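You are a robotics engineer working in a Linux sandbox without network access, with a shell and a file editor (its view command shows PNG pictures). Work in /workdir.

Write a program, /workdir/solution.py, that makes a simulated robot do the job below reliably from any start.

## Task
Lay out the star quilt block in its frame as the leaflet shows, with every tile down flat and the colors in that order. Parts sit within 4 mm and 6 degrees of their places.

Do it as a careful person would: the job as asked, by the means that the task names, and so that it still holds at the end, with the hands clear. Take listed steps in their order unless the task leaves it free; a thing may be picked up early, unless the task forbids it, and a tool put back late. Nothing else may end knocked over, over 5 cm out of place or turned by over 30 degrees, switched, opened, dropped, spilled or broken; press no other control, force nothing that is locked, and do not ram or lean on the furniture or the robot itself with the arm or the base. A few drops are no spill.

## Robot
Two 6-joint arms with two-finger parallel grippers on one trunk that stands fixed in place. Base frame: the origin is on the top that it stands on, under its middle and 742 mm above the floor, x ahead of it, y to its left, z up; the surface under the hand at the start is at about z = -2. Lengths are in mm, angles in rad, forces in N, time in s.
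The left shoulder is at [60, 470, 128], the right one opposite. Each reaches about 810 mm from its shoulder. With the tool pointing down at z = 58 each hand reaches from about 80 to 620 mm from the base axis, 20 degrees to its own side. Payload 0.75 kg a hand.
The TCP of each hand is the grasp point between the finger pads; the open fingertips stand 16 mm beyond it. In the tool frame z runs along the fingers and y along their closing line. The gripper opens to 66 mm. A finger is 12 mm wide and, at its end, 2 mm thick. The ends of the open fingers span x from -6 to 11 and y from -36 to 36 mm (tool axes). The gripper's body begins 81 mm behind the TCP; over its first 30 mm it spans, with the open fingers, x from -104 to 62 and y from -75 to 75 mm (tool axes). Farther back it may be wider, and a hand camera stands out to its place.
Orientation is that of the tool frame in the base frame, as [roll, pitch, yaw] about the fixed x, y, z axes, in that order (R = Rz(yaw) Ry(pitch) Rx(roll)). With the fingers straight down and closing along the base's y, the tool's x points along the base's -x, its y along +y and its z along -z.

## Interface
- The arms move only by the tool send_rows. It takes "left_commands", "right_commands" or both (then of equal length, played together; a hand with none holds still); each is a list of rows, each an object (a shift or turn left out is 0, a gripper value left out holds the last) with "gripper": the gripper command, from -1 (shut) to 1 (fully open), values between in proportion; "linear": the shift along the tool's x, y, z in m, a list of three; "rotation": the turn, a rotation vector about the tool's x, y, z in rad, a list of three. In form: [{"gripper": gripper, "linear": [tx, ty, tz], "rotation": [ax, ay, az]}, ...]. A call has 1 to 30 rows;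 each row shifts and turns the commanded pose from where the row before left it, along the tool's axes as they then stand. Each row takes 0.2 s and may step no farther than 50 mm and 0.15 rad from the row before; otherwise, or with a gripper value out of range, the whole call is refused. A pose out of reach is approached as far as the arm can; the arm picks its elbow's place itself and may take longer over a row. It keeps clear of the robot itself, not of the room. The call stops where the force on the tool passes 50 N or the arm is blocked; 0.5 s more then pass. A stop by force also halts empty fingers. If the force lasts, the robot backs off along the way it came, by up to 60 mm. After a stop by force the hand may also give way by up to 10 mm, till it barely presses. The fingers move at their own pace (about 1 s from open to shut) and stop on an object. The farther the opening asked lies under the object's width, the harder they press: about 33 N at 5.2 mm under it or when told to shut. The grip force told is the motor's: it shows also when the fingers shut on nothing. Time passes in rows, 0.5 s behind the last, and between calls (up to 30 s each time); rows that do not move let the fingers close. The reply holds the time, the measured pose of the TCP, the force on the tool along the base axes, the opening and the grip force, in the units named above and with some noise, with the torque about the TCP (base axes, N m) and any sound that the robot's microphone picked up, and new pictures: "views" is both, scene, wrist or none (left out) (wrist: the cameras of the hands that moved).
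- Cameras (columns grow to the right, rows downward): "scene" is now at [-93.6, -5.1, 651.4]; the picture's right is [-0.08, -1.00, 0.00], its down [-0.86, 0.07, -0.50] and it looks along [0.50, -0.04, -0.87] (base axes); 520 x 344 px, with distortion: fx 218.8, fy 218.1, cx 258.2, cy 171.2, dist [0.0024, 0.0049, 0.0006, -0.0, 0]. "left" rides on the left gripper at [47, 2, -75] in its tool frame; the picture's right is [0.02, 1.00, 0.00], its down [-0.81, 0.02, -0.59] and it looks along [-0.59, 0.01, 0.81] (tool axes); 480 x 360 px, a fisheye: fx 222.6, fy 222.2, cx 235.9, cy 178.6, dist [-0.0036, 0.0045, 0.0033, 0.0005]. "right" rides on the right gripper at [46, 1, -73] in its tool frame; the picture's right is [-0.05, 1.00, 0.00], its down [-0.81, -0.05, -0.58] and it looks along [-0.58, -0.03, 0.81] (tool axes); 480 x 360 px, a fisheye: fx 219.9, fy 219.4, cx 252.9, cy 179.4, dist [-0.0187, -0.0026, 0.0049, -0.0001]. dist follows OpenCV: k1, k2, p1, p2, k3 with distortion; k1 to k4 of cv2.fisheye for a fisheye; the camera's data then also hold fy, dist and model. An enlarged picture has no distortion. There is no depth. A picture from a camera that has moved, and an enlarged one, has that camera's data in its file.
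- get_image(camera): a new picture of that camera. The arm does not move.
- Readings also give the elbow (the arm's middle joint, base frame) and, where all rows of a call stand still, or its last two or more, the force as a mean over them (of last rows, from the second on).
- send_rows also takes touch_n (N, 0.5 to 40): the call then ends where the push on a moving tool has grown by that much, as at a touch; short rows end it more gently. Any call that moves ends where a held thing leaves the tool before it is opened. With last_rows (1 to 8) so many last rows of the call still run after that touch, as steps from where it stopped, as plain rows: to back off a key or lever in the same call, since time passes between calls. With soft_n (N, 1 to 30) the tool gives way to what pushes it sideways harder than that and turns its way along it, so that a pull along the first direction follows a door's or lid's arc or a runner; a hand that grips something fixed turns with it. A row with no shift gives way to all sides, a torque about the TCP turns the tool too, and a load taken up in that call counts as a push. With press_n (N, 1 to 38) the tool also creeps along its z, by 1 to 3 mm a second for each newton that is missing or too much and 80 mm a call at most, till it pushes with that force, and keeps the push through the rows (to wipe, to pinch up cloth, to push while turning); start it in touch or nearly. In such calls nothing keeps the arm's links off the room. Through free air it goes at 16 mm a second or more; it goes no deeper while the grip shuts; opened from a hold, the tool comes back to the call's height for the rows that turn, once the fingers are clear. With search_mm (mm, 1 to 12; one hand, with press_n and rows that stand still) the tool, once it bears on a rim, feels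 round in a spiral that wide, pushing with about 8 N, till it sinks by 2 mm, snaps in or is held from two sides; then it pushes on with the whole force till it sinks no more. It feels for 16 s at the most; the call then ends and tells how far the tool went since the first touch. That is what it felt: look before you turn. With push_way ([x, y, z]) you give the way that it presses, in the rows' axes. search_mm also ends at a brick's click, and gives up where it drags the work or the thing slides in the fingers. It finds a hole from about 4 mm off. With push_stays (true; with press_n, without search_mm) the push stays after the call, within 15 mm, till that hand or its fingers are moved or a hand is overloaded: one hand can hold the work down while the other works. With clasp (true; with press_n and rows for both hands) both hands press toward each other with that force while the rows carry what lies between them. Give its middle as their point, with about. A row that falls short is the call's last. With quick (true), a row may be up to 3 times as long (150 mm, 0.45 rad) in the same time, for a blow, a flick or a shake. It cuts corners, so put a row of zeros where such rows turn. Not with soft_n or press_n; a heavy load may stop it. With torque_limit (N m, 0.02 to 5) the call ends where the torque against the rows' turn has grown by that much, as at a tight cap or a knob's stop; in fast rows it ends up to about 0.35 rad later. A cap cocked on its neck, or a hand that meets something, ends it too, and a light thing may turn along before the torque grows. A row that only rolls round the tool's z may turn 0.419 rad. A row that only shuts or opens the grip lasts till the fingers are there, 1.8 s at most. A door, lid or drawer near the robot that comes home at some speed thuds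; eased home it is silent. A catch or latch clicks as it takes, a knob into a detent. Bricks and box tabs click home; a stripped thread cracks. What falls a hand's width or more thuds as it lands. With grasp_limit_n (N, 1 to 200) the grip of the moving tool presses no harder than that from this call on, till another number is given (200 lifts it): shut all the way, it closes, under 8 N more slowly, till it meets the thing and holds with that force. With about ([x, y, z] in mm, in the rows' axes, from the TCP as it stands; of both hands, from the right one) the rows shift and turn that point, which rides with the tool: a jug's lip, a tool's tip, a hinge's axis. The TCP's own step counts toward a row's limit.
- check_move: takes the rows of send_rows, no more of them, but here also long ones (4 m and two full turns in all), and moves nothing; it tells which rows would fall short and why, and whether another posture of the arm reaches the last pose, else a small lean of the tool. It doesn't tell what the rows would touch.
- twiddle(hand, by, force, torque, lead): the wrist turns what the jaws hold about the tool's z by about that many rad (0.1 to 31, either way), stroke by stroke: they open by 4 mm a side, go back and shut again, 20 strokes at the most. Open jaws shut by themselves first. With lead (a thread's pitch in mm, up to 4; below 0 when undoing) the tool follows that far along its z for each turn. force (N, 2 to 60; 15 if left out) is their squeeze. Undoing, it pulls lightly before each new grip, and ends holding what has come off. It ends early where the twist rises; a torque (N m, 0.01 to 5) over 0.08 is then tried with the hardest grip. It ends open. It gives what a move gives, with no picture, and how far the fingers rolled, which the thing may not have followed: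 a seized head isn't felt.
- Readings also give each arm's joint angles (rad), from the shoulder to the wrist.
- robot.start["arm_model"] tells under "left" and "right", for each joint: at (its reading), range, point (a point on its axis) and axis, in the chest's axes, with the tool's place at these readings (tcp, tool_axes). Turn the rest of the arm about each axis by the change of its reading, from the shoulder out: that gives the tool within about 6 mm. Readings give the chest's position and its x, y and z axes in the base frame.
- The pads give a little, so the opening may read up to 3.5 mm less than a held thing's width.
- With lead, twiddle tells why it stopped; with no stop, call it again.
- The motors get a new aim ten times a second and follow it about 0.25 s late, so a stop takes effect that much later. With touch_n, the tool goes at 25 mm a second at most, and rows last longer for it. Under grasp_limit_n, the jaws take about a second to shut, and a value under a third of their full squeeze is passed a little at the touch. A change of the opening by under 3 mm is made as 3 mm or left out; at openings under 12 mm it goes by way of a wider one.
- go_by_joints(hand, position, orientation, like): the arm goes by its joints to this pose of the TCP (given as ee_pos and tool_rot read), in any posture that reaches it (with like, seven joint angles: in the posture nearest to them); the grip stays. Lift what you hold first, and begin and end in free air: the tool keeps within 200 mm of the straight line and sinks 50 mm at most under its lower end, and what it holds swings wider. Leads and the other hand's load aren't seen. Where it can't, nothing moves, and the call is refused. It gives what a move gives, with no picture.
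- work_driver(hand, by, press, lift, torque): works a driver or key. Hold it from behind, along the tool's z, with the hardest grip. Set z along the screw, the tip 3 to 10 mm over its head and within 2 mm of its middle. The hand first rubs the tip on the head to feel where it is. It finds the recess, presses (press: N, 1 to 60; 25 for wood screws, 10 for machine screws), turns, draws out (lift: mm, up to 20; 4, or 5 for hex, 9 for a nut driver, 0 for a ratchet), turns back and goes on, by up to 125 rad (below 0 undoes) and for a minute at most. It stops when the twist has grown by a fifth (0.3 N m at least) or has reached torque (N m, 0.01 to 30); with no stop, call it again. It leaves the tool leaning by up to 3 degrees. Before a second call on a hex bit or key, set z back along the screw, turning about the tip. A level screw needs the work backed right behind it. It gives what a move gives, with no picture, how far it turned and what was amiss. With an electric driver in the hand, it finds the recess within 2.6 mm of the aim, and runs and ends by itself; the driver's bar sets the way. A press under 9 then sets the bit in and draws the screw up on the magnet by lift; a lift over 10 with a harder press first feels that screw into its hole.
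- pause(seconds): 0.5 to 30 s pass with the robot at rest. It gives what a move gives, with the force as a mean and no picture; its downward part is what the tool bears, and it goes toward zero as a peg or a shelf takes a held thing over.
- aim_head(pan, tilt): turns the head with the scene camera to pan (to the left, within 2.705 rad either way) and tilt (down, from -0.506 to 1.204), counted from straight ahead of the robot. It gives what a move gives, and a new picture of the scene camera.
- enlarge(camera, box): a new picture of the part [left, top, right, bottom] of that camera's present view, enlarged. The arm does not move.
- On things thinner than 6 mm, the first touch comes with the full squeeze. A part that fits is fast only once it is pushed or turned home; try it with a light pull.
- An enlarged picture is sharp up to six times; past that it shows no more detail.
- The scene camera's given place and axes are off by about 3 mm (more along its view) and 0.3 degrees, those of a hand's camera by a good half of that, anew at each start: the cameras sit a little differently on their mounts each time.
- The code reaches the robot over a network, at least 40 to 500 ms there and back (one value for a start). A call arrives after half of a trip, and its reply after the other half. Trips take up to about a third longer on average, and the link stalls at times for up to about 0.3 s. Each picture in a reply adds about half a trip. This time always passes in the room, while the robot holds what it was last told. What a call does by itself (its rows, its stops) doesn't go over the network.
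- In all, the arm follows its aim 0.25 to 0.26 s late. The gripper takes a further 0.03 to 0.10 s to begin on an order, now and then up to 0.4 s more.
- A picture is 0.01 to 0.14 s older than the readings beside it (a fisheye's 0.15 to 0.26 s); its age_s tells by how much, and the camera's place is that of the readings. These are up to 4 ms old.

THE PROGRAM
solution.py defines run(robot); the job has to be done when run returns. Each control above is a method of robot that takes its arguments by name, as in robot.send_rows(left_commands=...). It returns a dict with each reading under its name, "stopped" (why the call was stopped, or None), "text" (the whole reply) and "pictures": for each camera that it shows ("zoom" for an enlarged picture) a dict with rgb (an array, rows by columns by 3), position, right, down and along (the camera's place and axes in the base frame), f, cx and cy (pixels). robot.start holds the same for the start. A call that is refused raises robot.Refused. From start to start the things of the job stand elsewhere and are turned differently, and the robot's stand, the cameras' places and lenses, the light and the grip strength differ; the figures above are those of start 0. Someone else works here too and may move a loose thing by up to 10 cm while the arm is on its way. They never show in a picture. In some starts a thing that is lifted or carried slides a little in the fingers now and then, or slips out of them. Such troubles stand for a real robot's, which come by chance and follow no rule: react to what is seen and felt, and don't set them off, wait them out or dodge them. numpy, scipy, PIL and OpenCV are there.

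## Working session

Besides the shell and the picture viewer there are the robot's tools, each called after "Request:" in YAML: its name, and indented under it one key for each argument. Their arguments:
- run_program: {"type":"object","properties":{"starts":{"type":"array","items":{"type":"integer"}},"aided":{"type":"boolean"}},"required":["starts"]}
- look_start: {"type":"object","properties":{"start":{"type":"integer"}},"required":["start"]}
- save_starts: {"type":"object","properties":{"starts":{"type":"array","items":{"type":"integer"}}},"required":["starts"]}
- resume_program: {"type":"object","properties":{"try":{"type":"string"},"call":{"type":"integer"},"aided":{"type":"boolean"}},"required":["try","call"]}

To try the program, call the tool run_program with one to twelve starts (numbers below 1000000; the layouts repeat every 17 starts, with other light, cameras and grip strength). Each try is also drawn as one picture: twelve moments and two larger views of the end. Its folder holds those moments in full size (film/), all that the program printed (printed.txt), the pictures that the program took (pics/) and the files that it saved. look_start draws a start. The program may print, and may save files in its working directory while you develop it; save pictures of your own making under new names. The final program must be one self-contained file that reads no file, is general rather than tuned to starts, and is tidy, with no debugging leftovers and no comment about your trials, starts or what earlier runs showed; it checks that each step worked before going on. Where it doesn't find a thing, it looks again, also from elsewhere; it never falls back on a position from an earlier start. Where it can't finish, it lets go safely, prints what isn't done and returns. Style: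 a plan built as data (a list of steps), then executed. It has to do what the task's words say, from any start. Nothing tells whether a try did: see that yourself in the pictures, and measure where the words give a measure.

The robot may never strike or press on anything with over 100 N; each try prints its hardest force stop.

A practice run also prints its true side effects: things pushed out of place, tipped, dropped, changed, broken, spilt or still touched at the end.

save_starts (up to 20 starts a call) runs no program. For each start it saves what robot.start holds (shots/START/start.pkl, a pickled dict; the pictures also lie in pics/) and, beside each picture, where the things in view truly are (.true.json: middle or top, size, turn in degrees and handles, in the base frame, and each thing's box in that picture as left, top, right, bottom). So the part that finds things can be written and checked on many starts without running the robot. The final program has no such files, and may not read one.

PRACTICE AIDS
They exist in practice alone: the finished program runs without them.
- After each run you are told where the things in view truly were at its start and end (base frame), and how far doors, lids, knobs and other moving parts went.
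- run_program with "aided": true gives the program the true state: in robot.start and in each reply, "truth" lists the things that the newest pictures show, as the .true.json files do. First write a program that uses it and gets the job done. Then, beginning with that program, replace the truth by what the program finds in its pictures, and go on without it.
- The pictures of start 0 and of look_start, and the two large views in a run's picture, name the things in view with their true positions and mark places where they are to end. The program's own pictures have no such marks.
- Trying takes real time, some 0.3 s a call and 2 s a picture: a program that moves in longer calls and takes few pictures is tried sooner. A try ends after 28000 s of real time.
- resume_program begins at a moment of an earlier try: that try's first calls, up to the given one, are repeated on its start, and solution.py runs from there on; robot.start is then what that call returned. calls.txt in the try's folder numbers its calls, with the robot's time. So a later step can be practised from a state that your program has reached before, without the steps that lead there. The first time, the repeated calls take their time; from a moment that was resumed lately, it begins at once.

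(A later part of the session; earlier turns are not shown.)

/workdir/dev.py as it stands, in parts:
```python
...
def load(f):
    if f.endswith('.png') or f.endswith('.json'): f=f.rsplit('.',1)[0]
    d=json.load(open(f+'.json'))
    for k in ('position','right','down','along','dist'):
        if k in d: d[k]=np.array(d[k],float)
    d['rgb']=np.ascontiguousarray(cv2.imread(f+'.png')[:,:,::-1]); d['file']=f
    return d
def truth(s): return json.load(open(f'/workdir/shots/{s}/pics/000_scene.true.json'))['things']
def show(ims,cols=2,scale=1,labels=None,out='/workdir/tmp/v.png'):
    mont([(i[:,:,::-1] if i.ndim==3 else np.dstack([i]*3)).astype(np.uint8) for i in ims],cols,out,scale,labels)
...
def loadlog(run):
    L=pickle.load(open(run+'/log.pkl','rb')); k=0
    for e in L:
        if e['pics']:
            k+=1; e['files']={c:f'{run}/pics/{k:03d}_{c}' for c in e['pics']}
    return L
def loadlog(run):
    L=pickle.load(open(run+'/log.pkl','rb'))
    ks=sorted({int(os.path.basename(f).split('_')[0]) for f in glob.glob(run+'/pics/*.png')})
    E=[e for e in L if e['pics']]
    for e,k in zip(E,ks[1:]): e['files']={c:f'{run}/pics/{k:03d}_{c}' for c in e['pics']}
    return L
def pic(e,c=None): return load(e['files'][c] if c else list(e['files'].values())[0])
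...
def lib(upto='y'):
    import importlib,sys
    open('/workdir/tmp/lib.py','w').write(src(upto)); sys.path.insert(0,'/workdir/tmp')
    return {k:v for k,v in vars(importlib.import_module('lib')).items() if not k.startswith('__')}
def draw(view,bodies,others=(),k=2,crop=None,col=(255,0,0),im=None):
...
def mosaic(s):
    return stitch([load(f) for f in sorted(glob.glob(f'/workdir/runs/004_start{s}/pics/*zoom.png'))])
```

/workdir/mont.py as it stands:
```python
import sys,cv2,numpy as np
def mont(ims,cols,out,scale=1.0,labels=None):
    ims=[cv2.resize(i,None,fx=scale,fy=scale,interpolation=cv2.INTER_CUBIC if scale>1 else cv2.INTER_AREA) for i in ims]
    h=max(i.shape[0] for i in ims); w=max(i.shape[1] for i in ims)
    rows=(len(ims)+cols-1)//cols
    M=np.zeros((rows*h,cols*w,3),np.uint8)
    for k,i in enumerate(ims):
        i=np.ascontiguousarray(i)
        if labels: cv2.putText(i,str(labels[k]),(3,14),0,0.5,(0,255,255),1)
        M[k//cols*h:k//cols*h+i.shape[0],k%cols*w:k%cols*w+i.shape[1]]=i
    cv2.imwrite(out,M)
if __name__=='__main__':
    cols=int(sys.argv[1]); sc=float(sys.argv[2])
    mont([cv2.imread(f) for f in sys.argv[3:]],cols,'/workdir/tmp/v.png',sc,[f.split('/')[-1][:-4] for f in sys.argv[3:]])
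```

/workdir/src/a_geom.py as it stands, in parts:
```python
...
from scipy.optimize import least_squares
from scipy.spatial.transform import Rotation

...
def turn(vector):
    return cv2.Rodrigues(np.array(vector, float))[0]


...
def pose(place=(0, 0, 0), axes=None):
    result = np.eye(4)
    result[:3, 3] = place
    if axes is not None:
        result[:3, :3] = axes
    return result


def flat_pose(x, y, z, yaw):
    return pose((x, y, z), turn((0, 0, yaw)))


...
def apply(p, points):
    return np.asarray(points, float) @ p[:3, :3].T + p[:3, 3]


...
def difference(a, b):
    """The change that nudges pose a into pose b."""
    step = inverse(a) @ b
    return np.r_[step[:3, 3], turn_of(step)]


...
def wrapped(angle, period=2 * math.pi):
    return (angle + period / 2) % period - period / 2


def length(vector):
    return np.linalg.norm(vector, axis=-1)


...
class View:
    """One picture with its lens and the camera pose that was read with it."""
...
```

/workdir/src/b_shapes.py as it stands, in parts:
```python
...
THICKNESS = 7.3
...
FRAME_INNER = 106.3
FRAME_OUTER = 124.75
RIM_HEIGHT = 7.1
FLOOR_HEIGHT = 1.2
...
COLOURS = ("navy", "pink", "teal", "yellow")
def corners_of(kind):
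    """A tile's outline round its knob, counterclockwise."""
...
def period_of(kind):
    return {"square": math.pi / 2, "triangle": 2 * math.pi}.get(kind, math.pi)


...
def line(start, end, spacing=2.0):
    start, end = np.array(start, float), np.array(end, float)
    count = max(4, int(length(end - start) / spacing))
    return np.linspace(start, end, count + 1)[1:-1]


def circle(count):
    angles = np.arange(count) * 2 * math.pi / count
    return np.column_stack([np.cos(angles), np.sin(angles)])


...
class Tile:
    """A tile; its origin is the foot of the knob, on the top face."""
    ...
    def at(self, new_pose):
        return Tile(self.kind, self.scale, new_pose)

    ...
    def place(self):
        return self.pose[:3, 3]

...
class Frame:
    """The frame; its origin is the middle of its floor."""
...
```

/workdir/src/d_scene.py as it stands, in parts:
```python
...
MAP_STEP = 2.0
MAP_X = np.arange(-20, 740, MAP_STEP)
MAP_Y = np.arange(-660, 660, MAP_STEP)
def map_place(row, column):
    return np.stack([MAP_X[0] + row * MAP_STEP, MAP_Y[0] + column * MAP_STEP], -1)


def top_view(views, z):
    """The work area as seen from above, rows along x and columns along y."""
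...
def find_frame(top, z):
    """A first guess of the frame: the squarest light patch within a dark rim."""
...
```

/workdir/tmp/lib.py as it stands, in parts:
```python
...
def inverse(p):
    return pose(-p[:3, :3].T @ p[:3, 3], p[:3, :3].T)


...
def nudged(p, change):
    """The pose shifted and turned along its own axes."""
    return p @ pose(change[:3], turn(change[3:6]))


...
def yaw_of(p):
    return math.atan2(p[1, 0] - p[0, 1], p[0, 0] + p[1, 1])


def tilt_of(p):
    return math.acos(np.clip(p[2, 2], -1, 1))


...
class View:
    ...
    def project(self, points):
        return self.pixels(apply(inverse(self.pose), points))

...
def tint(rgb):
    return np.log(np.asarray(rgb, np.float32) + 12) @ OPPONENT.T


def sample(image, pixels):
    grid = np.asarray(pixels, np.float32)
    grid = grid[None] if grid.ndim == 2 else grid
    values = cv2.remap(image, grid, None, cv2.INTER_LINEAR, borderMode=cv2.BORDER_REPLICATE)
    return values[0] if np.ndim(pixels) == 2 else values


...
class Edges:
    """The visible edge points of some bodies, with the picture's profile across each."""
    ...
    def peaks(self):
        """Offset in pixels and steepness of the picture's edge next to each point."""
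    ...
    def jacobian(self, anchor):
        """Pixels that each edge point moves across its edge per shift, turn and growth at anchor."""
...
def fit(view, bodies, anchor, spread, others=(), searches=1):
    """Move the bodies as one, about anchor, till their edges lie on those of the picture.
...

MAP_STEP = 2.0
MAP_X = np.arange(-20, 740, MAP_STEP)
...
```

View /workdir/tmp/v.png

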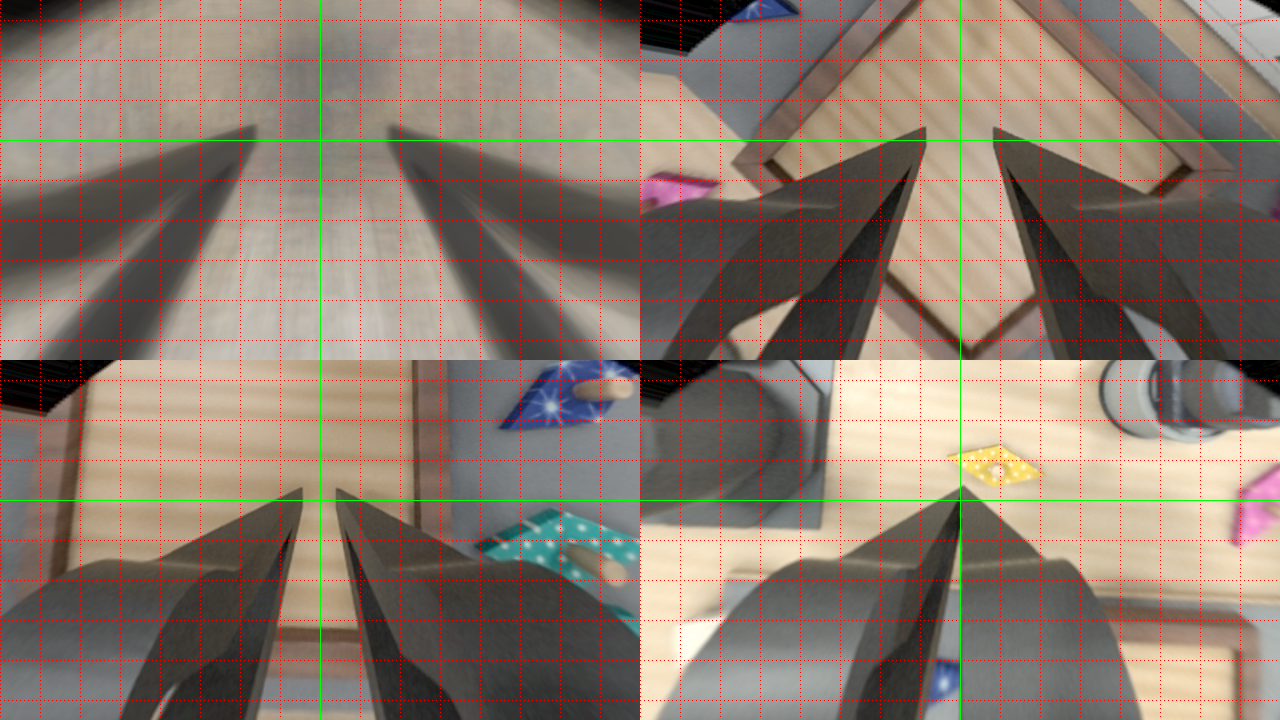

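```bash
cd /workdir; sed -i 's/^from scipy.spatial.transform import Rotation/from scipy.spatial import ConvexHull\nfrom scipy.spatial.transform import Rotation/' src/a_geom.py
cat >> src/b_shapes.py <<'EOF'


FINGER_END = 16.0
FINGER_KNEE = (23.0, 18.3, -43.5)


@dataclass(eq=False)
class Fingers:
    """The two fingers as the hand's camera sees them; the origin is the TCP."""
    opening: float
    pose: np.ndarray
    scale: float = 1.0

    def both(self, points):
        shifted = np.array(points, float) + (0, self.opening / 2, 0)
        return [shifted, shifted[::-1] * (1, -1, 1)]

    def solids(self):
        x, y, z = FINGER_KNEE
        blade = [(a, b, FINGER_END) for a in (-6, 7) for b in (0, 2)] + [(a, b, z) for a in (-6, x) for b in (0, y)]
        root = [(a, b, c) for a in (-30, x + 1) for b in (0, 35) for c in (z + 1, z - 15)]
        return [ConvexHull(p).equations * (1, 1, 1, -1) for p in self.both(blade) + self.both(root)]

    def face(self):
        return np.vstack(self.both(line((6, 2, 8), (14, 8, -25))))

    def edges(self, _eye):
        tip = np.array([6.5, 0.8, FINGER_END])
        back = line(tip + 0.85 * (FINGER_KNEE - tip), tip, 1.5)
        end = line((6.5, 0, FINGER_END), (-6, 0, FINGER_END), 1.0)
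        return [(run, True) for run in self.both(back) + self.both(end)]
EOF
cat >> src/d_scene.py <<'EOF'


# Each diamond's hue as a direction in the red-green, yellow-blue plane, and its least saturation.
HUES = {"navy": (-105, 0.25), "pink": (0, 0.45), "teal": (-152, 0.5), "yellow": (81, 0.75)}


def ramp(value, width):
    return np.clip(0.5 + value / width, 0, 1)


def hue_likeness(tints, colour):
    hue, least = HUES[colour]
    off = wrapped(np.degrees(np.arctan2(tints[..., 2], tints[..., 1])) - hue, 360)
    return ramp(25 - abs(off), 12) * ramp(length(tints[..., 1:]) / least - 1, 0.4)


def stencil(corners, size, grow=0.0):
    """An outline, grown by so many mm, drawn into a map patch round the origin."""
    fine = np.zeros((4 * size, 4 * size), np.uint8)
    points = np.int32(np.round(corners[:, ::-1] * 4 / MAP_STEP + 2 * size - 0.5))
    cv2.fillPoly(fine, [points], 1)
    if grow:
        cv2.polylines(fine, [points], True, 1, int(8 * grow / MAP_STEP))
    return cv2.resize(np.float32(fine), (size, size), interpolation=cv2.INTER_AREA)


def likeness_maps(tints, kind):
    """Maps of where the top view, as tints against the mat, has this kind's colour."""
    if kind in HUES:
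        return [hue_likeness(tints * gain, kind) for gain in (0.8, 1.15)]
    warmth = cv2.GaussianBlur(tints[..., 1] / 2 + tints[..., 2], (0, 0), 0.8)
    light = ramp(tints[..., 0] - 0.25, 0.2) * ramp(0.3 - abs(tints[..., 1]), 0.1)
    return [light * ramp(limit - warmth, 0.06) for limit in (0.14, 0.21, 0.28, 0.35, 0.42)]


def tile_guesses(tints, kind, scale, z):
    """Poses at which the top view looks like a tile of this kind, the best first."""
    best, best_yaw = np.zeros((2, *tints.shape[:2]), np.float32)
    maps = [np.float32(m) for m in likeness_maps(tints, kind)]
    for yaw in np.arange(0, period_of(kind), math.pi / 18):
        corners = corners_of(kind) * scale @ turn((0, 0, -yaw))[:2, :2]
        inside = stencil(corners, 71)
        ring = stencil(corners, 71, 10) - stencil(corners, 71, 3)
        for likeness in maps:
            score = cv2.filter2D(likeness, -1, inside / inside.sum() - ring / ring.sum())
            best_yaw[score > best] = yaw
            best = np.maximum(best, score)
    rows, columns = np.nonzero((best > 0.3) & (best == cv2.dilate(best, np.ones((17, 17)))))
    order = np.argsort(-best[rows, columns])
    return [(best[r, c], Tile(kind, scale, flat_pose(*map_place(r, c), z, best_yaw[r, c])))
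            for r, c in zip(rows[order], columns[order])]


def map_pixels(points):
    return (np.asarray(points)[..., 1::-1] - (MAP_Y[0], MAP_X[0])) / MAP_STEP


def tints_against_mat(top, frame):
    beside = [(x, side * y, 0) for x in range(-90, 91, 6) for y in range(140, 330, 6) for side in (-1, 1)]
    tints = tint(top)
    return tints - np.median(sample(tints, map_pixels(apply(frame.pose, np.array(beside) * frame.scale))), 0)
EOF
cat > t7.py <<'EOF'
from dev import *
import time
globals().update(lib())
for s in range(12):
    vs=[View(load(f)) for f in sorted(glob.glob(f'runs/004_start{s}/pics/*zoom.png'))]; T=truth(s)
    top=top_view(vs,8); fr=find_frame(top,8); tints=tints_against_mat(top,fr); o=[]; t0=time.time()
    for kind in ('square','triangle')+COLOURS:
        G=tile_guesses(tints,kind,fr.scale,8); nm=kind if kind not in COLOURS else 'diamond'
        C=np.array([t['centre'][:2] for t in T if t['name'].startswith(nm)]); A=np.array([t['centre'][:2] for t in T])
        o.append(kind[:2]+':'+' '.join('%d%s'%(sc*100,'' if length(C-g.place[:2]).min()<22 else 'o' if length(A-g.place[:2]).min()<35 else 'x') for sc,g in G[:(3 if kind in COLOURS else 6)]))
    print(s,' '.join(o),'%.1f'%(time.time()-t0))
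R=[]
def tool(e,h): return pose(e[h+'_ee_pos'],Rotation.from_euler('xyz',e[h+'_tool_rot']).as_matrix())
ims=[]
for s in range(20):
    d=pickle.load(open(f'shots/{s}/start.pkl','rb'))
    for h in ('left','right'):
        v=View(d['pictures'][h]); T=tool(d,h); F=Fingers(d[h+'_opening'],T)
        f=fit(v,[F],T,[2,2,2,.003,.003,.003]); R.append(np.r_[difference(T,f.motion@T)*[1,1,1,57,57,57],f.support,f.doubt[:3]])
        if s<2: ims.append(draw(v,[Fingers(F.opening,f.motion@T)],k=1.5)[150:400])
R=np.array(R); print(R.mean(0),R.std(0),R[:,6].min()); show(ims)
EOF
python3 t7.py
```

```text
0 sq:87 82 78 75 65x 64x tr:86 85 85 80 71o 68o na:80 71 pi:84 83 36x te:70 68 ye:84 83 34x 4.1
1 sq:87 80 78 77 63x 63x tr:89x 86 85 82x 82 81 na:79 75 pi:85 75 32x te:72 69 ye:82 70 3.9
2 sq:85 83 79 72 65x 64x tr:98x 85 83 74 73o 73 na:84 80 pi:89 78 36x te:76 70 ye:79 78 33x 3.9
3 sq:83 76 74 70 62x 61x tr:88x 83 79 78 73 70o na:79 76 pi:85 83 31x te:75 71 ye:86 83 32x 3.8
4 sq:90 87 87 79 63x 62x tr:84x 83 82 82 82 73o na:82 76 pi:84 82 31x te:79 74 ye:80 75 31x 3.7
5 sq:92 90 88 85 63x 59x tr:81 79 78x 78x 77 73 na:74 73 pi:86 83 31x te:77 68 ye:79 78 3.7
6 sq:84 82 78 78 67x 67x tr:82 79 79 76 73o 71o na:81 75 pi:88 83 36x te:81 69 ye:88 86 36x 3.8
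7 sq:83 75 73 66 65x 63x tr:84 79 79 77 70o 68o na:78 75 pi:85 84 36x te:71 71 ye:82 79 41x 4.0
8 sq:86 82 82 80o 60x 59x tr:82 81 78 72o 72o 70o na:77 71 pi:81 80 te:74 69 ye:82 68 3.9
9 sq:87 81 79 77 66x 65x tr:92x 85 81 78 77o 73o na:77 76 pi:82 78 38x te:79 69 30x ye:83 82 35x 3.8
10 sq:87 87 84 77 65x 64x tr:98x 89x 84 81 80 78 na:79 73 pi:90 85 37x te:69 68 ye:86 86 52x 3.5
11 sq:86 85 84 81 63x 62x tr:86 84 77 76o 72x 72o na:79 79 pi:90 80 32x te:75 71 ye:78 76 3.6
[ 0.  0.  0.  0.  0.  0.  0. inf inf inf] [ 0.  0.  0.  0.  0.  0.  0. nan nan nan] 0.0
numpy/_core/_methods.py:190: RuntimeWarning: invalid value encountered in subtract
  x = asanyarray(arr - arrmean)
```

View /workdir/tmp/v.png

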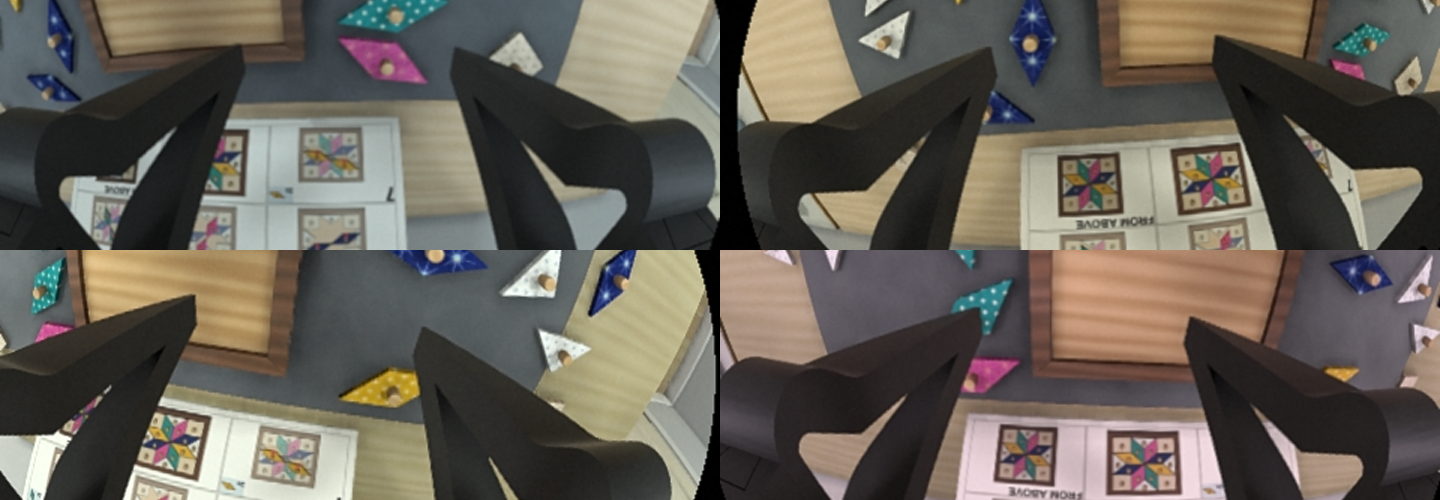

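```bash
cd /workdir; sed -i 's/line((6, 2, 8), (14, 8, -25))/line((9.5, 2, 8), (18.5, 8, -25))/' src/b_shapes.py
cat >> dev.py <<'EOF'
def tool(e,h):
    import lib
    return lib.pose(e[h+'_ee_pos'],lib.Rotation.from_euler('xyz',e[h+'_tool_rot']).as_matrix())
EOF
cat > t7.py <<'EOF'
from dev import *
globals().update(lib())
R=[]
for s in range(20):
    d=pickle.load(open(f'shots/{s}/start.pkl','rb'))
    for h in ('left','right'):
        v=View(d['pictures'][h]); T=tool(d,h); F=Fingers(d[h+'_opening'],T)
        f=fit(v,[F],T,[2,2,2,.003,.003,.003]); R.append(np.r_[difference(T,f.motion@T)*[1,1,1,57,57,57],f.support,f.doubt[:3]])
R=np.array(R); print(R.mean(0),R.std(0),R[:,6].min())
L=loadlog('runs/005_start11')
d=pickle.load(open(f'shots/11/start.pkl','rb')); print(R[22],R[23])
for n,h in ((7,'left'),(9,'left'),(71,'left'),(75,'left'),(88,'left'),(95,'right'),(96,'right'),(111,'right')):
    e=L[n-1]; v=View(pic(e)); T=tool(e,h); F=Fingers(e[h+'_opening'],T)
    f=fit(v,[F],T,[2,2,2,.003,.003,.003]); print(h,F.opening,np.r_[difference(T,f.motion@T)*[1,1,1,57,57,57],f.support,f.doubt[:3]])
EOF
python3 t7.py
```

```text
[ 0.94  0.81  0.49  0.01  0.1  -0.02  0.53  0.14  0.12  0.3 ] [1.41 1.32 1.89 0.04 0.04 0.07 0.09 0.01 0.01 0.03] 0.40549748832730914
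[-0.8  -0.3  -0.25 -0.    0.13 -0.    0.61  0.14  0.12  0.31] [-0.86  1.35  2.7   0.11  0.15 -0.16  0.82  0.16  0.13  0.37]
left 16.6 [-0.02 -0.61  0.35  0.01  0.02  0.01  0.97  0.4   0.07  0.92]
left 16.6 [-0.03 -0.61  0.37  0.    0.03  0.01  0.97  0.4   0.07  0.92]
left 33.5 [ 0.04 -0.42  0.5   0.02  0.26 -0.03  0.99  0.22  0.09  0.53]
left 33.5 [-0.43 -0.58  0.33  0.03  0.27 -0.02  0.98  0.22  0.09  0.52]
left 0.0 [ 0.1  -0.35  0.05 -0.07 -0.19  0.01  0.75  0.86  0.1   1.81]
right 33.1 [ 0.66  1.87  0.08  0.18  0.   -0.06  0.87  0.41  0.2   0.98]
right 33.1 [ 1.02  1.94 -0.09  0.19  0.02 -0.06  0.86  0.42  0.2   0.99]
right 0.0 [ 1.08  2.52  0.76 -0.08 -0.14  0.02  0.65  0.9   0.2   1.78]
```

```bash
cd /workdir; cat > t8.py <<'EOF'
from dev import *
globals().update(lib())
D=[]
for s in range(20):
    d=pickle.load(open(f'shots/{s}/start.pkl','rb'))
    for k,h in enumerate(('left','right')): D.append((2*s+k,View(d['pictures'][h]),tool(d,h),d[h+'_opening']))
L=loadlog('runs/005_start11')
for n in (7,9,71,75,69,95,96,92):
    h='left' if n<90 else 'right'; e=L[n-1]; D.append((22+(n>90),View(pic(e)),tool(e,h),e[h+'_opening']))
P=np.array([6.5,.8,23,18.3, 0,0, -6,0,-6,1.])
class F2(Fingers):
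    def edges(self,_):
        t=np.linspace(.8,.04,36)[:,None]; a=np.array([P[0],P[1],16]); b=np.array([P[2],P[3],-43.5])
        c=np.array([P[6],P[7],16]); d=np.array([P[8],P[9],-43.5])
        return [(r,True) for r in self.both(a+t*(b-a))+self.both(np.linspace([5,P[4],16],[-4.5,P[5],16],10))+self.both(c+t[::-1]*.8*(d-c))]
X=np.zeros((40,6)); S=np.array([1.5,1.5,1.5,.003,.003,.003])
for it in range(8):
    H=np.eye(250)*1e-3; g=np.zeros(250); H[:240,:240]+=np.diag(np.tile(1/S**2,40)); g[:240]=-(X/S**2).ravel(); O=[]
    for k,v,T,op in D:
        if it==0 and op>60: X[k]=difference(T,fit(v,[F2(op,T)],T,S*1.3).motion@T)
        b=F2(op,nudged(T,X[k])); e=Edges(v,[b],[]); o,sl=e.peaks(); wt=.5*e.weights*sl**2/(sl**2+.05**2)/(1+(o/max(.7,3-it*.5))**2)**2
        pts=lambda: apply(b.pose,np.vstack([r for r,_ in b.edges(0)]))
        idx=np.argmin(length(e.points[:,None]-pts()),1); J=np.zeros((e.count,250)); J[:,6*k:6*k+6]=e.jacobian(b.pose)[:,:6]
        for j in range(10):
            P[j]+=1e-4; J[:,240+j]=((v.project(pts()[idx])-e.pixels)*e.normals).sum(1)/1e-4; P[j]-=1e-4
        H+=J.T@(J*wt[:,None]); g+=J.T@(wt*o); oo=np.full(164,np.nan); oo[idx]=o; O.append(oo)
    d=np.linalg.solve(H,g); X+=d[:240].reshape(40,6); P+=d[240:]
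print(P,X.mean(0),X.std(0)*[1,1,1,57,57,57],X[22],X[23]); O=np.array(O)
print(np.nanmedian(O[:40],0)[::3]); print(np.nanmedian(abs(O),1))
EOF
python3 t8.py 2>&1 | grep -v Warn
```

```text
[  8.     2.47  19.68  29.11  -0.32   0.2   -1.84  -0.08 -22.64   5.64] [-0.    0.79  0.01  0.   -0.   -0.  ] [1.43 1.29 1.82 0.05 0.03 0.07] [-1.86 -0.61 -0.65 -0.   -0.   -0.  ] [-2.04  1.04  1.56 -0.   -0.   -0.  ]
[-0.1   0.04  0.07  0.06  0.05  0.03  0.03  0.05  0.02  0.01 -0.04 -0.02 -0.02  0.01 -0.01  0.    0.01  0.01  0.   -0.01  0.01 -0.01  0.   -0.11 -0.25  0.12  0.2  -1.67
 -0.21  0.26 -0.09  0.02  0.03  0.    0.03 -0.   -0.01 -0.01 -0.02 -0.06 -0.04 -0.06 -0.03  0.03  0.    0.03  0.03  0.02  0.02  0.01 -0.    0.02 -0.02 -0.04 -0.04]
[0.07 0.08 0.07 0.12 0.09 0.11 0.06 0.11 0.1  0.11 0.08 0.14 0.07 0.1  0.1  0.07 0.08 0.05 0.11 0.14 0.12 0.09 0.4  0.23 0.08 0.09 0.11 0.13 0.13 0.07 0.09 0.05 0.08
 0.12 0.15 0.09 0.1  0.11 0.07 0.1  0.15 0.16 0.95 0.13 0.49 0.3  0.23 0.16]
```

```bash
cd /workdir; sed -i 's/^for n in (7,9,71,75,69,95,96,92):/for n in ():/; s/np.linspace(.8,.04,36)/np.linspace(.4,.04,36)/' t8.py; python3 t8.py 2>&1 | grep -v Warn | head -3;  sed -i 's/np.linspace(.4,.04,36)/np.linspace(.75,.04,36)/' t8.py; python3 t8.py 2>&1 | grep -v Warn | head -3
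```

```text
[  8.07   2.2   20.08  28.04  -0.33   0.22  -1.44  -0.28 -21.3    4.95] [-0.    0.79 -0.02  0.    0.   -0.  ] [1.4  1.3  1.65 0.02 0.   0.05] [-1.82 -0.31 -0.76 -0.    0.    0.  ] [-2.09  1.22  1.5  -0.   -0.   -0.  ]
[ 0.    0.05  0.    0.03  0.03  0.02  0.05 -0.    0.02  0.03  0.02  0.02 -0.   -0.01 -0.    0.01  0.    0.01  0.01  0.02 -0.   -0.01 -0.05 -0.06 -0.24  0.11  0.22 -1.58
 -0.18  0.27 -0.09  0.01  0.   -0.01  0.01  0.01  0.03  0.03  0.04  0.02 -0.03 -0.02 -0.05  0.02  0.01  0.01  0.03  0.05  0.   -0.01  0.02 -0.01 -0.02 -0.04 -0.  ]
[  8.23   1.74  20.17  27.66  -0.33   0.2   -1.17  -0.42 -21.26   4.94] [-0.    0.8  -0.02  0.    0.   -0.  ] [1.43 1.29 1.8  0.04 0.02 0.07] [-1.81 -0.28 -0.79 -0.    0.    0.  ] [-2.08  1.29  1.69  0.   -0.   -0.  ]
[ 0.02  0.03  0.03  0.04  0.01  0.02  0.03  0.02  0.03 -0.02 -0.01 -0.03 -0.    0.    0.01  0.04 -0.01 -0.01  0.02 -0.02 -0.02 -0.03 -0.02 -0.05 -0.23  0.13  0.23 -1.59
 -0.2   0.25 -0.09  0.01  0.01  0.03  0.03  0.02  0.   -0.01  0.   -0.04 -0.05 -0.04 -0.04  0.03  0.03  0.02  0.03  0.02  0.01 -0.01 -0.01 -0.02 -0.01 -0.03 -0.04]
```

```bash
cd /workdir; python3 - <<'EOF'
s=open('src/b_shapes.py').read()
i=s.index('FINGER_END = 16.0')
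s=s[:i]+'''FINGER_END = 16.0
PAD_MIDDLE = 2.8


@dataclass(eq=False)
class Fingers:
    """The two fingers as the hand's camera sees them; the origin is the TCP."""
    opening: float
    pose: np.ndarray
    scale: float = 1.0

    def both(self, points):
        shifted = np.array(points, float) + (0, self.opening / 2, 0)
        return [shifted, shifted[::-1] * (1, -1, 1)]

    def solids(self):
        blade = [(x, y, FINGER_END) for x in (-2, 8.3) for y in (-0.3, 2)]
        blade += [(x, y, -43.5) for x, y in ((25, 0), (25, 18), (20, 28), (-21, 20), (-21, 0))]
        root = [(x, y, z) for x in (-30, 26) for y in (0, 38) for z in (-42.5, -58)]
        return [ConvexHull(p).equations * (1, 1, 1, -1) for p in self.both(blade) + self.both(root)]

    def face(self):
        return np.vstack(self.both(line((11, 2, 8), (20.5, 8, -25))))

    def edges(self, _eye):
        """The outline of the fully open fingers."""
        back = line((17.2, 21.2, -28.6), (8.2, 1.75, FINGER_END), 1.5)
        end = line((8, -0.3, FINGER_END), (-1, -0.2, FINGER_END), 1.0)
        inner = line((-1.2, -0.4, FINGER_END), (-13.2, 2.8, -19.7), 1.5)
        return [(run, True) for run in self.both(back) + self.both(end) + self.both(inner)]
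'''
open('src/b_shapes.py','w').write(s)
EOF
cat > t7.py <<'EOF'
from dev import *
globals().update(lib())
ims=[]
for s in range(12):
    vs=[View(load(f)) for f in sorted(glob.glob(f'runs/004_start{s}/pics/*zoom.png'))]; T=truth(s)
    top=top_view(vs,5); fr=find_frame(top,6); t=tints_against_mat(top,fr)
    X,Y=np.meshgrid(MAP_X,MAP_Y,indexing='ij')
    m=(t[...,0]<.3)&(t[...,0]>-.8)&(length(t[...,1:])<.13)&~((abs(Y)>350)&(X<160))
    m=cv2.morphologyEx(np.uint8(m),cv2.MORPH_OPEN,np.ones((5,5)))
    n,lab=cv2.connectedComponents(m)
    b=apply(fr.pose,np.array([(x,sd*y,0) for x in range(-90,91,6) for y in range(140,330,6) for sd in (-1,1)])*fr.scale); u=map_pixels(b).round().astype(int)
    keep=np.isin(lab,[k for k in np.unique(lab[u[:,1],u[:,0]]) if k])
    c,sz,a=cv2.minAreaRect(np.float32(np.c_[X[keep],Y[keep]]))
    print(s,apply(inverse(fr.pose),[*c,0])[:2]/fr.scale,np.sort(sz)/fr.scale,wrapped(a-np.degrees(yaw_of(fr.pose)),90))
    im=top.astype(np.uint8); im[keep]=im[keep]//2+np.uint8([0,60,0]); cv2.polylines(im,[map_pixels(cv2.boxPoints((c,sz,a))).round().astype(int)],True,(255,0,0))
    if s in (1,2,5,6,9,10): ims.append(im[::-1,::-1])
show(ims,2,.9)
EOF
python3 t7.py
```

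```text
0 [14.52  1.13] [342.46 892.56] 0.6138598918914795
1 [11.23  0.82] [308.86 804.89] 0.22103536128997803
2 [11.48  0.38] [318.75 852.51] -4.7683715109769764e-07
3 [10.1   0.85] [308.1  845.23] 0.01884317398071289
4 [10.68 -0.12] [301.99 786.69] 0.24590444564819336
5 [11.63  0.68] [313.89 804.6 ] 0.02655506134033203
6 [12.48  3.72] [330.15 896.92] -0.2640352249145508
7 [13.63 -2.33] [337.95 910.78] -0.8394393920898438
8 [ 9.09 -3.22] [281.86 767.42] 0.08814620971679688
9 [13.86 -0.91] [342.75 913.1 ] 0.18435776233673096
10 [12.28  1.35] [325.84 861.35] -0.1356964111328125
11 [10.89 -1.32] [299.75 831.09] 0.3389222025871277
```

View /workdir/tmp/v.png

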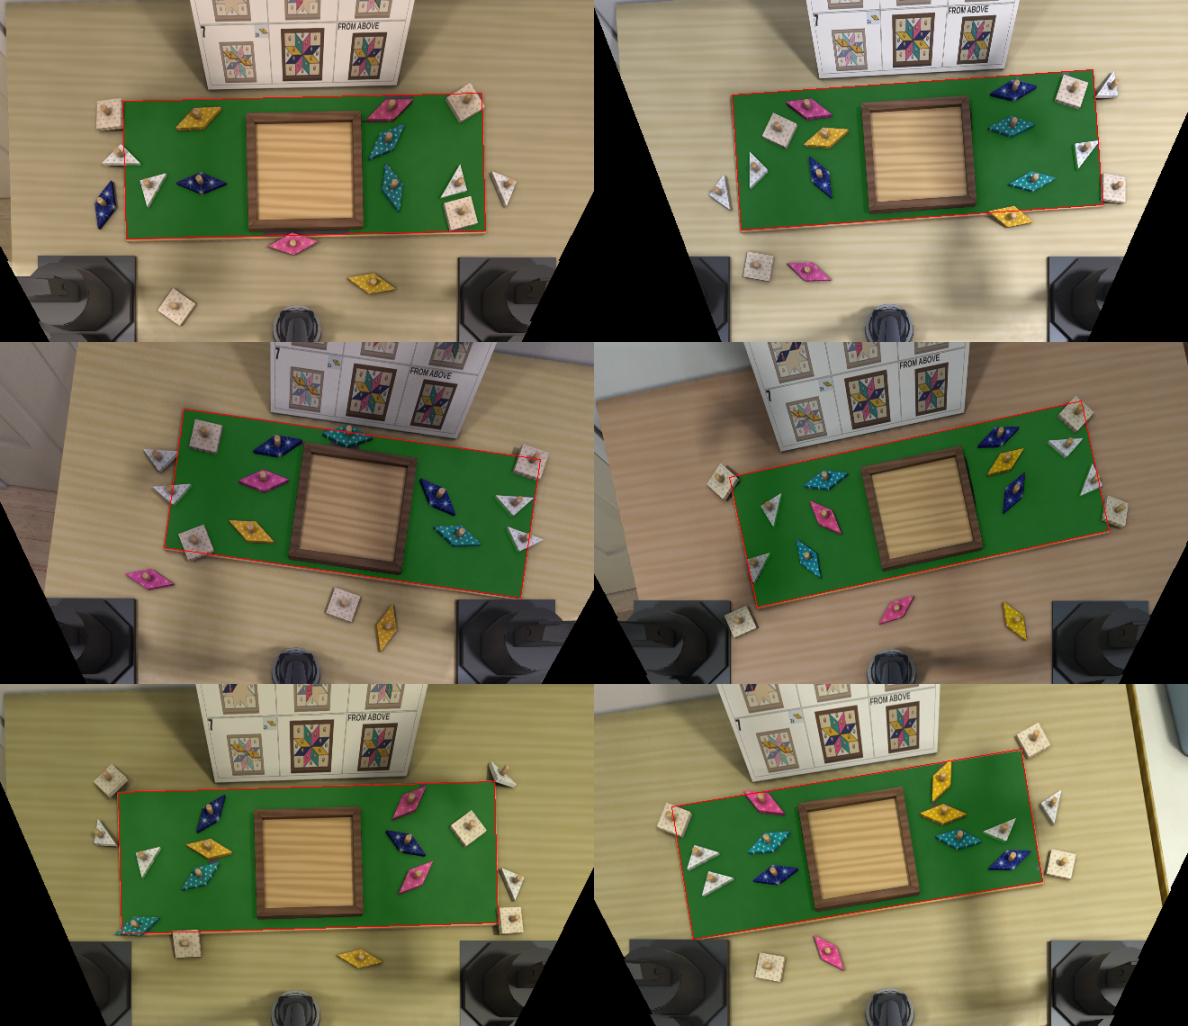

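```bash
cd /workdir; sed -i 's/^BOARD_HEIGHT = .*//' src/b_shapes.py; cat >> src/d_scene.py <<'EOF'


def find_board(tints, frame):
    """The least and greatest x, y of the grey board, along the frame's axes."""
    grid = np.stack(np.meshgrid(MAP_X, MAP_Y, [BOARD_Z], indexing="ij"), -1)[:, :, 0]
    grey = (abs(tints[..., 0] + 0.25) < 0.55) & (length(tints[..., 1:]) < 0.13) & (robot_gap(grid) > 10)
    _, patches = cv2.connectedComponents(cv2.morphologyEx(np.uint8(grey), cv2.MORPH_OPEN, np.ones((5, 5))))
    local = apply(inverse(frame.pose), grid)[..., :2]
    beside = (abs(local) < (90, 250)).all(-1) & (abs(local[..., 1]) > 140) & (patches > 0)
    points = local[np.isin(patches, patches[beside])]
    points = np.vstack([points, [(-130, -130), (130, 130)]])
    return np.percentile(points, (0.5, 99.5), axis=0) + [(-3, -6), (3, 6)]


def robot_gap(points):
    """Distance in the plane from the robot's own feet: two shoulder plates and the head's post."""
    x, y = points[..., 0], abs(points[..., 1])
    return np.minimum(np.hypot(np.maximum(x - 160, 0), np.maximum(368 - y, 0)), np.hypot(x, y) - 55)


def read_star(view):
    """The four colours counterclockwise from the right, in the leaflet's picture of the finished block."""
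    tints = tint(cv2.GaussianBlur(view.rgb, (0, 0), 0.8))
    paper = np.median(tints[tints[..., 0] > np.percentile(tints[..., 0], 75)], 0)
    best, order = 0.35, None
    for darker in (0.4, 0.55, 0.7, 0.85, 1.0):
        dark = cv2.morphologyEx(np.uint8(tints[..., 0] < paper[0] - darker), cv2.MORPH_OPEN, np.ones((3, 3)))
        for contour in cv2.findContours(dark, cv2.RETR_LIST, cv2.CHAIN_APPROX_SIMPLE)[0]:
            hull = cv2.convexHull(contour)
            quad = np.float32(cv2.approxPolyDP(hull, 0.04 * cv2.arcLength(hull, True), True)[:, 0])
            if len(quad) != 4 or cv2.contourArea(quad) < 900:
                continue
            quad = quad[np.argsort(np.arctan2(*(quad - quad.mean(0)).T[::-1]))]
            warp = cv2.getPerspectiveTransform(np.float32([(-1, 1), (1, 1), (1, -1), (-1, -1)]), quad)

            def tints_at(points, warp=warp):
                return sample(tints, cv2.perspectiveTransform(np.float32([points]), warp)[0])

            white = np.median(tints_at([(x, y) for x in (-1.15, 1.15) for y in np.linspace(-0.8, 0.8, 9)]), 0)
            points = [np.outer(np.linspace(0.2, 0.7, 16), way) for way in circle(16)[1::2]]
            votes = np.array([[hue_likeness(1.5 * (tints_at(p) - white), c).mean() for c in COLOURS] for p in points])
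            picks = votes.argmax(1)
            if len(set(picks)) == 4 and (picks[:4] == picks[4:]).all() and votes.max(1).mean() > best:
                best, order = votes.max(1).mean(), [COLOURS[k] for k in picks[:4]]
    return order


def tile_count(kind):
    return 2 if kind in COLOURS else 4


def fit_tile(view, tile, spread, others=(), searches=1):
    result = fit(view, [tile], tile.pose, spread, others, searches)
    return tile.at(result.motion @ tile.pose), result


class Scene:
    """The frame, the board and the tiles as the head camera shows them."""

    def __init__(self, robot):
        self.robot = robot
        self.mount = np.eye(4)
        self.wide = self.top = self.frame = self.board = None
        self.tiles = []

    def view(self, picture):
        view = View(picture)
        view.pose = view.pose @ self.mount
        return view

    def aim(self, pan, tilt):
        self.wide = self.robot.aim_head(pan=pan, tilt=tilt)["pictures"]["scene"]
        self.robot.pause(seconds=0.5)

    def enlarge(self, middle, half):
        size = View(self.wide).size
        half = np.clip(half, size / 12, size / 2 - 2)
        middle = np.clip(middle, half + 1, size - half - 1)
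        box = [int(round(v)) for v in (*(middle - half), *(middle + half))]
        return self.view(self.robot.enlarge(camera="scene", box=box)["pictures"]["zoom"])

    def zoom(self, points):
        pixels = self.view(self.wide).project(points)
        return self.enlarge((pixels.min(0) + pixels.max(0)) / 2, np.ptp(pixels, axis=0) / 2 + 3)

    def zoom_on_frame(self):
        return self.zoom(apply(self.frame.pose, self.frame.face() * self.frame.scale * 1.1))

    def survey(self):
        """Take a new top view, pieced together from enlarged pictures."""
        wide = self.view(self.wide)
        corners = wide.project([(x, y, 0) for x in (MAP_X[0], MAP_X[-1]) for y in (-480, 480)])
        low, high = np.clip([corners.min(0), corners.max(0)], 0, wide.size)
        step = (high - low) / (3, 2)
        views = [self.enlarge(low + step * (i + 0.5, j + 0.5), step / 2 + 5) for i in range(3) for j in range(2)]
        self.top = top_view(views, BOARD_Z)

    def locate_frame(self):
        """Find the frame, and from its square shape the lean of the camera on its mount."""
        self.frame = find_frame(self.top, BOARD_Z + FLOOR_HEIGHT)
        if self.frame is None:
            return False
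        view = self.zoom_on_frame()
        result = fit(view, [self.frame], self.frame.pose, (4, 4, 0, 0.008, 0.008, 0.02, 0.02), searches=2)
        if result.support < 0.45:
            return False
        seen = result.motion @ self.frame.pose
        self.frame = Frame(self.frame.scale * result.growth, flat_pose(*seen[:3, 3], yaw_of(seen)))
        self.mount = self.mount @ inverse(view.pose) @ self.frame.pose @ inverse(seen) @ view.pose
        self.survey()
        self.board = find_board(tints_against_mat(self.top, self.frame), self.frame)
        return True

    def read_leaflet(self):
        for middle in (-70, 0, 70, -170, 170):
            area = [(x, middle + y, 0) for x in (180, 370) for y in (-170, 170)]
            order = read_star(self.zoom(apply(self.frame.pose, area)))
            if order:
                return order
        return None

    def ground(self, points):
        """Height of the table, the board or the frame under the points."""
        local = apply(inverse(self.frame.pose), points)[..., :2]
        out = abs(local).max(-1) / self.frame.scale
        floor = self.frame.pose[2, 3]
        on_board = ((local > self.board[0]) & (local < self.board[1])).all(-1)
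        return np.select([out < FRAME_INNER, out < FRAME_OUTER, on_board],
                         [floor, floor + RIM_HEIGHT * self.frame.scale, BOARD_Z], TABLE_Z)

    def grounded(self, tile, eye):
        """The tile moved along the line of sight till it rests on what is under it."""
        sight = tile.place - eye
        for _ in range(2):
            under = tile.corners(-THICKNESS)
            lowest = under[under[:, 2] < under[:, 2].min() + 1].mean(0)
            tile = tile.at(pose(sight * (self.ground(lowest) - lowest[2]) / sight[2]) @ tile.pose)
        return tile

    def measure(self, guess, view, others):
        """The tile near the guess as the picture shows it, and the share of its edges that agree."""
        eye, others = view.pose[:3, 3], [self.frame, *others]
        tile, free = fit_tile(view, guess, (7, 7, 4, 0.15, 0.15, 0.1), others, 2)
        for way in circle(6) if 0.25 < free.support < 0.8 else ():
            leaning = guess.at(nudged(guess.pose, (0, 0, 0, *(0.25 * way), 0)))
            other, result = fit_tile(view, leaning, (7, 7, 4, 0.1, 0.1, 0.1), others, 2)
            if result.support > free.support:
                tile, free = other, result
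        level = self.grounded(tile.at(flat_pose(*tile.place, yaw_of(tile.pose))), eye)
        level, flat = fit_tile(view, level, (1.5, 1.5, 0, 0, 0, 0.03), others)
        if flat.support > free.support - 0.04:
            return level, flat.support
        return self.grounded(tile, eye), free.support

    def find_tiles(self, kind):
        """Add the tiles of this kind that the top view shows; tell whether all are known now."""
        def missing():
            return tile_count(kind) - sum(t.kind == kind for t in self.tiles)

        def known(tile):
            alike = (kind,) if kind in COLOURS else ("square", "triangle")
            return any(length((t.place - tile.place)[:2]) < 25 for t in self.tiles if t.kind in alike)

        if missing():
            eye = self.view(self.wide).pose[:3, 3]
            tints = tints_against_mat(self.top, self.frame)
            for _, guess in tile_guesses(tints, kind, self.frame.scale, BOARD_Z)[:20]:
                guess = self.grounded(guess, eye)
                if missing() and not known(guess):
                    tile, support = self.measure(guess, self.zoom(guess.corners()), self.tiles)
                    trace("guess", kind, guess.place, support)
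                    if support > 0.55 and not known(tile):
                        self.tiles.append(tile)
        return not missing()
EOF
python3 - <<'EOF'
s=open('/workdir/src/d_scene.py').read()
s=s.replace("MAP_STEP = 2.0","""# The scene is mapped as if the board were at this height; each arm learns how its readings differ.
BOARD_Z = 5.0
TABLE_Z = BOARD_Z - 9.5
MAP_STEP = 2.0""",1)
open('/workdir/src/d_scene.py','w').write(s)
EOF
cat >> dev.py <<'EOF'
class FakeRobot:
    def __init__(s,n):
        s.m=mosaic(n); s.w=load(sorted(glob.glob(f'/workdir/runs/004_start{n}/pics/*scene.png'))[-1])
    def pause(s,seconds): pass
    def aim_head(s,pan,tilt): return {'pictures':{'scene':s.w}}
    def enlarge(s,camera,box):
        w,m=s.w,s.m; b=(np.array(box,float).reshape(2,2)-[w['cx'],w['cy']])/w['f']; c=b.mean(0); f=min(520/(b[1,0]-b[0,0]),347/(b[1,1]-b[0,1]))
        cx,cy=260-c[0]*f,173.5-c[1]*f; k=f/m['f']; im=m['rgb'] if k>.8 else cv2.GaussianBlur(m['rgb'],(0,0),.5/k)
        im=cv2.warpAffine(im,np.array([[k,0,cx-.5-k*(m['cx']-.5)],[0,k,cy-.5-k*(m['cy']-.5)]]),(520,347))
        return {'pictures':{'zoom':dict(m,rgb=im,f=f,cx=cx,cy=cy)}}
EOF
cat > t9.py <<'EOF'
from dev import *
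import time
globals().update(lib())
import lib as B
for s in range(12):
    sup=[]; B.trace=lambda *a: sup.append(a[-1]); t0=time.time()
    S=Scene(FakeRobot(s)); S.aim(0,.95); S.survey(); ok=S.locate_frame(); order=S.read_leaflet()
    f=[S.find_tiles(k) for k in ('square','triangle')+COLOURS]; T=truth(s)
    C=np.array([t['centre'] for t in T]); P=np.array([apply(t.pose,np.array([0,4.3*(t.kind=='triangle'),5])*t.scale) for t in S.tiles]); j=length(P[:,None]-C).argmin(1)
    A=np.c_[P[:,:2],np.ones(len(P))]; res=C[j]-P; res-=A@np.linalg.lstsq(A,res,rcond=None)[0]
    sup=np.array(sup)
    print(s,ok,''.join(c[0] for c in order or []),all(f),abs(res).max(0),'tilt err %.1f'%max(abs(np.degrees(tilt_of(t.pose))-T[k]['tilt']) for t,k in zip(S.tiles,j)),np.sort(sup)[:len(sup)-13],'%.0fs'%(time.time()-t0))
    if s==11: S.robot=None; pickle.dump(S,open('tmp/scene11.pkl','wb'))
EOF
python3 t9.py
```

```text
0 True npty True [0.42 0.52 0.32] tilt err 1.6 [0.64 0.7  0.76] 10s
1 True npty True [46.41 65.93  8.87] tilt err 17.9 [0.6  0.75 0.75] 8s
2 True npty True [130.28  52.3    2.68] tilt err 18.0 [0.62 0.76 0.77] 8s
3 True npty True [121.32  10.23   8.68] tilt err 10.0 [0.61 0.78 0.79] 8s
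4 True npty True [0.81 0.98 1.49] tilt err 1.1 [0.75 0.76 0.82] 9s
5 True npty True [0.56 0.57 0.21] tilt err 0.0 [0.55 0.72 0.78 0.81] 9s
6 True npty True [0.66 0.6  0.45] tilt err 0.2 [0.64 0.71 0.81] 8s
7 True npty True [1.95 1.85 0.83] tilt err 10.7 [0.71 0.72 0.74] 9s
8 True npty True [1.39 3.79 5.85] tilt err 1.4 [0.62 0.76 0.78] 8s
9 True npty True [1.32 0.97 0.97] tilt err 1.3 [0.51 0.77 0.82 0.83] 7s
10 True npty True [1.37 0.74 1.48] tilt err 6.1 [0.48 0.51 0.62 0.76 0.77] 9s
11 True npty True [0.46 0.38 0.24] tilt err 0.6 [0.83 0.84 0.87] 7s
```

```bash
cd /workdir; cat > t10.py <<'EOF'
from dev import *
import sys
globals().update(lib())
import lib as B
ims=[];lab=[]
for s in map(int,sys.argv[1:]):
    B.trace=lambda *a: 0
    S=Scene(FakeRobot(s)); S.aim(0,.95); S.survey(); ok=S.locate_frame()
    f=[S.find_tiles(k) for k in ('square','triangle')+COLOURS]; T=truth(s)
    C=np.array([t['centre'] for t in T]); P=np.array([apply(t.pose,np.array([0,4.3*(t.kind=='triangle'),5])*t.scale) for t in S.tiles]); j=length(P[:,None]-C).argmin(1)
    dz=np.median((C[j]-P)[:,2])
    for t,k,p in zip(S.tiles,j,P):
        if length(C[k]-p)>20 or abs(np.degrees(tilt_of(t.pose))-T[k]['tilt'])>3 or abs(C[k,2]-p[2]-dz)>3:
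            ims.append(draw(S.zoom(t.corners()),[t],crop=(170,130))); lab.append('%d %s %.0f/%d'%(s,t.kind,np.degrees(tilt_of(t.pose)),T[k]['tilt']))
print(lab)
show(ims,4,1,lab)
EOF
python3 t10.py 1 2 3 7 8 10
```

```text
['1 triangle 1/0', '1 triangle 18/0', '2 triangle 0/18', '3 square 0/0', '3 triangle 0/10', '3 navy 0/0', '7 yellow 25/14', '8 triangle 15/15', '10 yellow 6/0']
```

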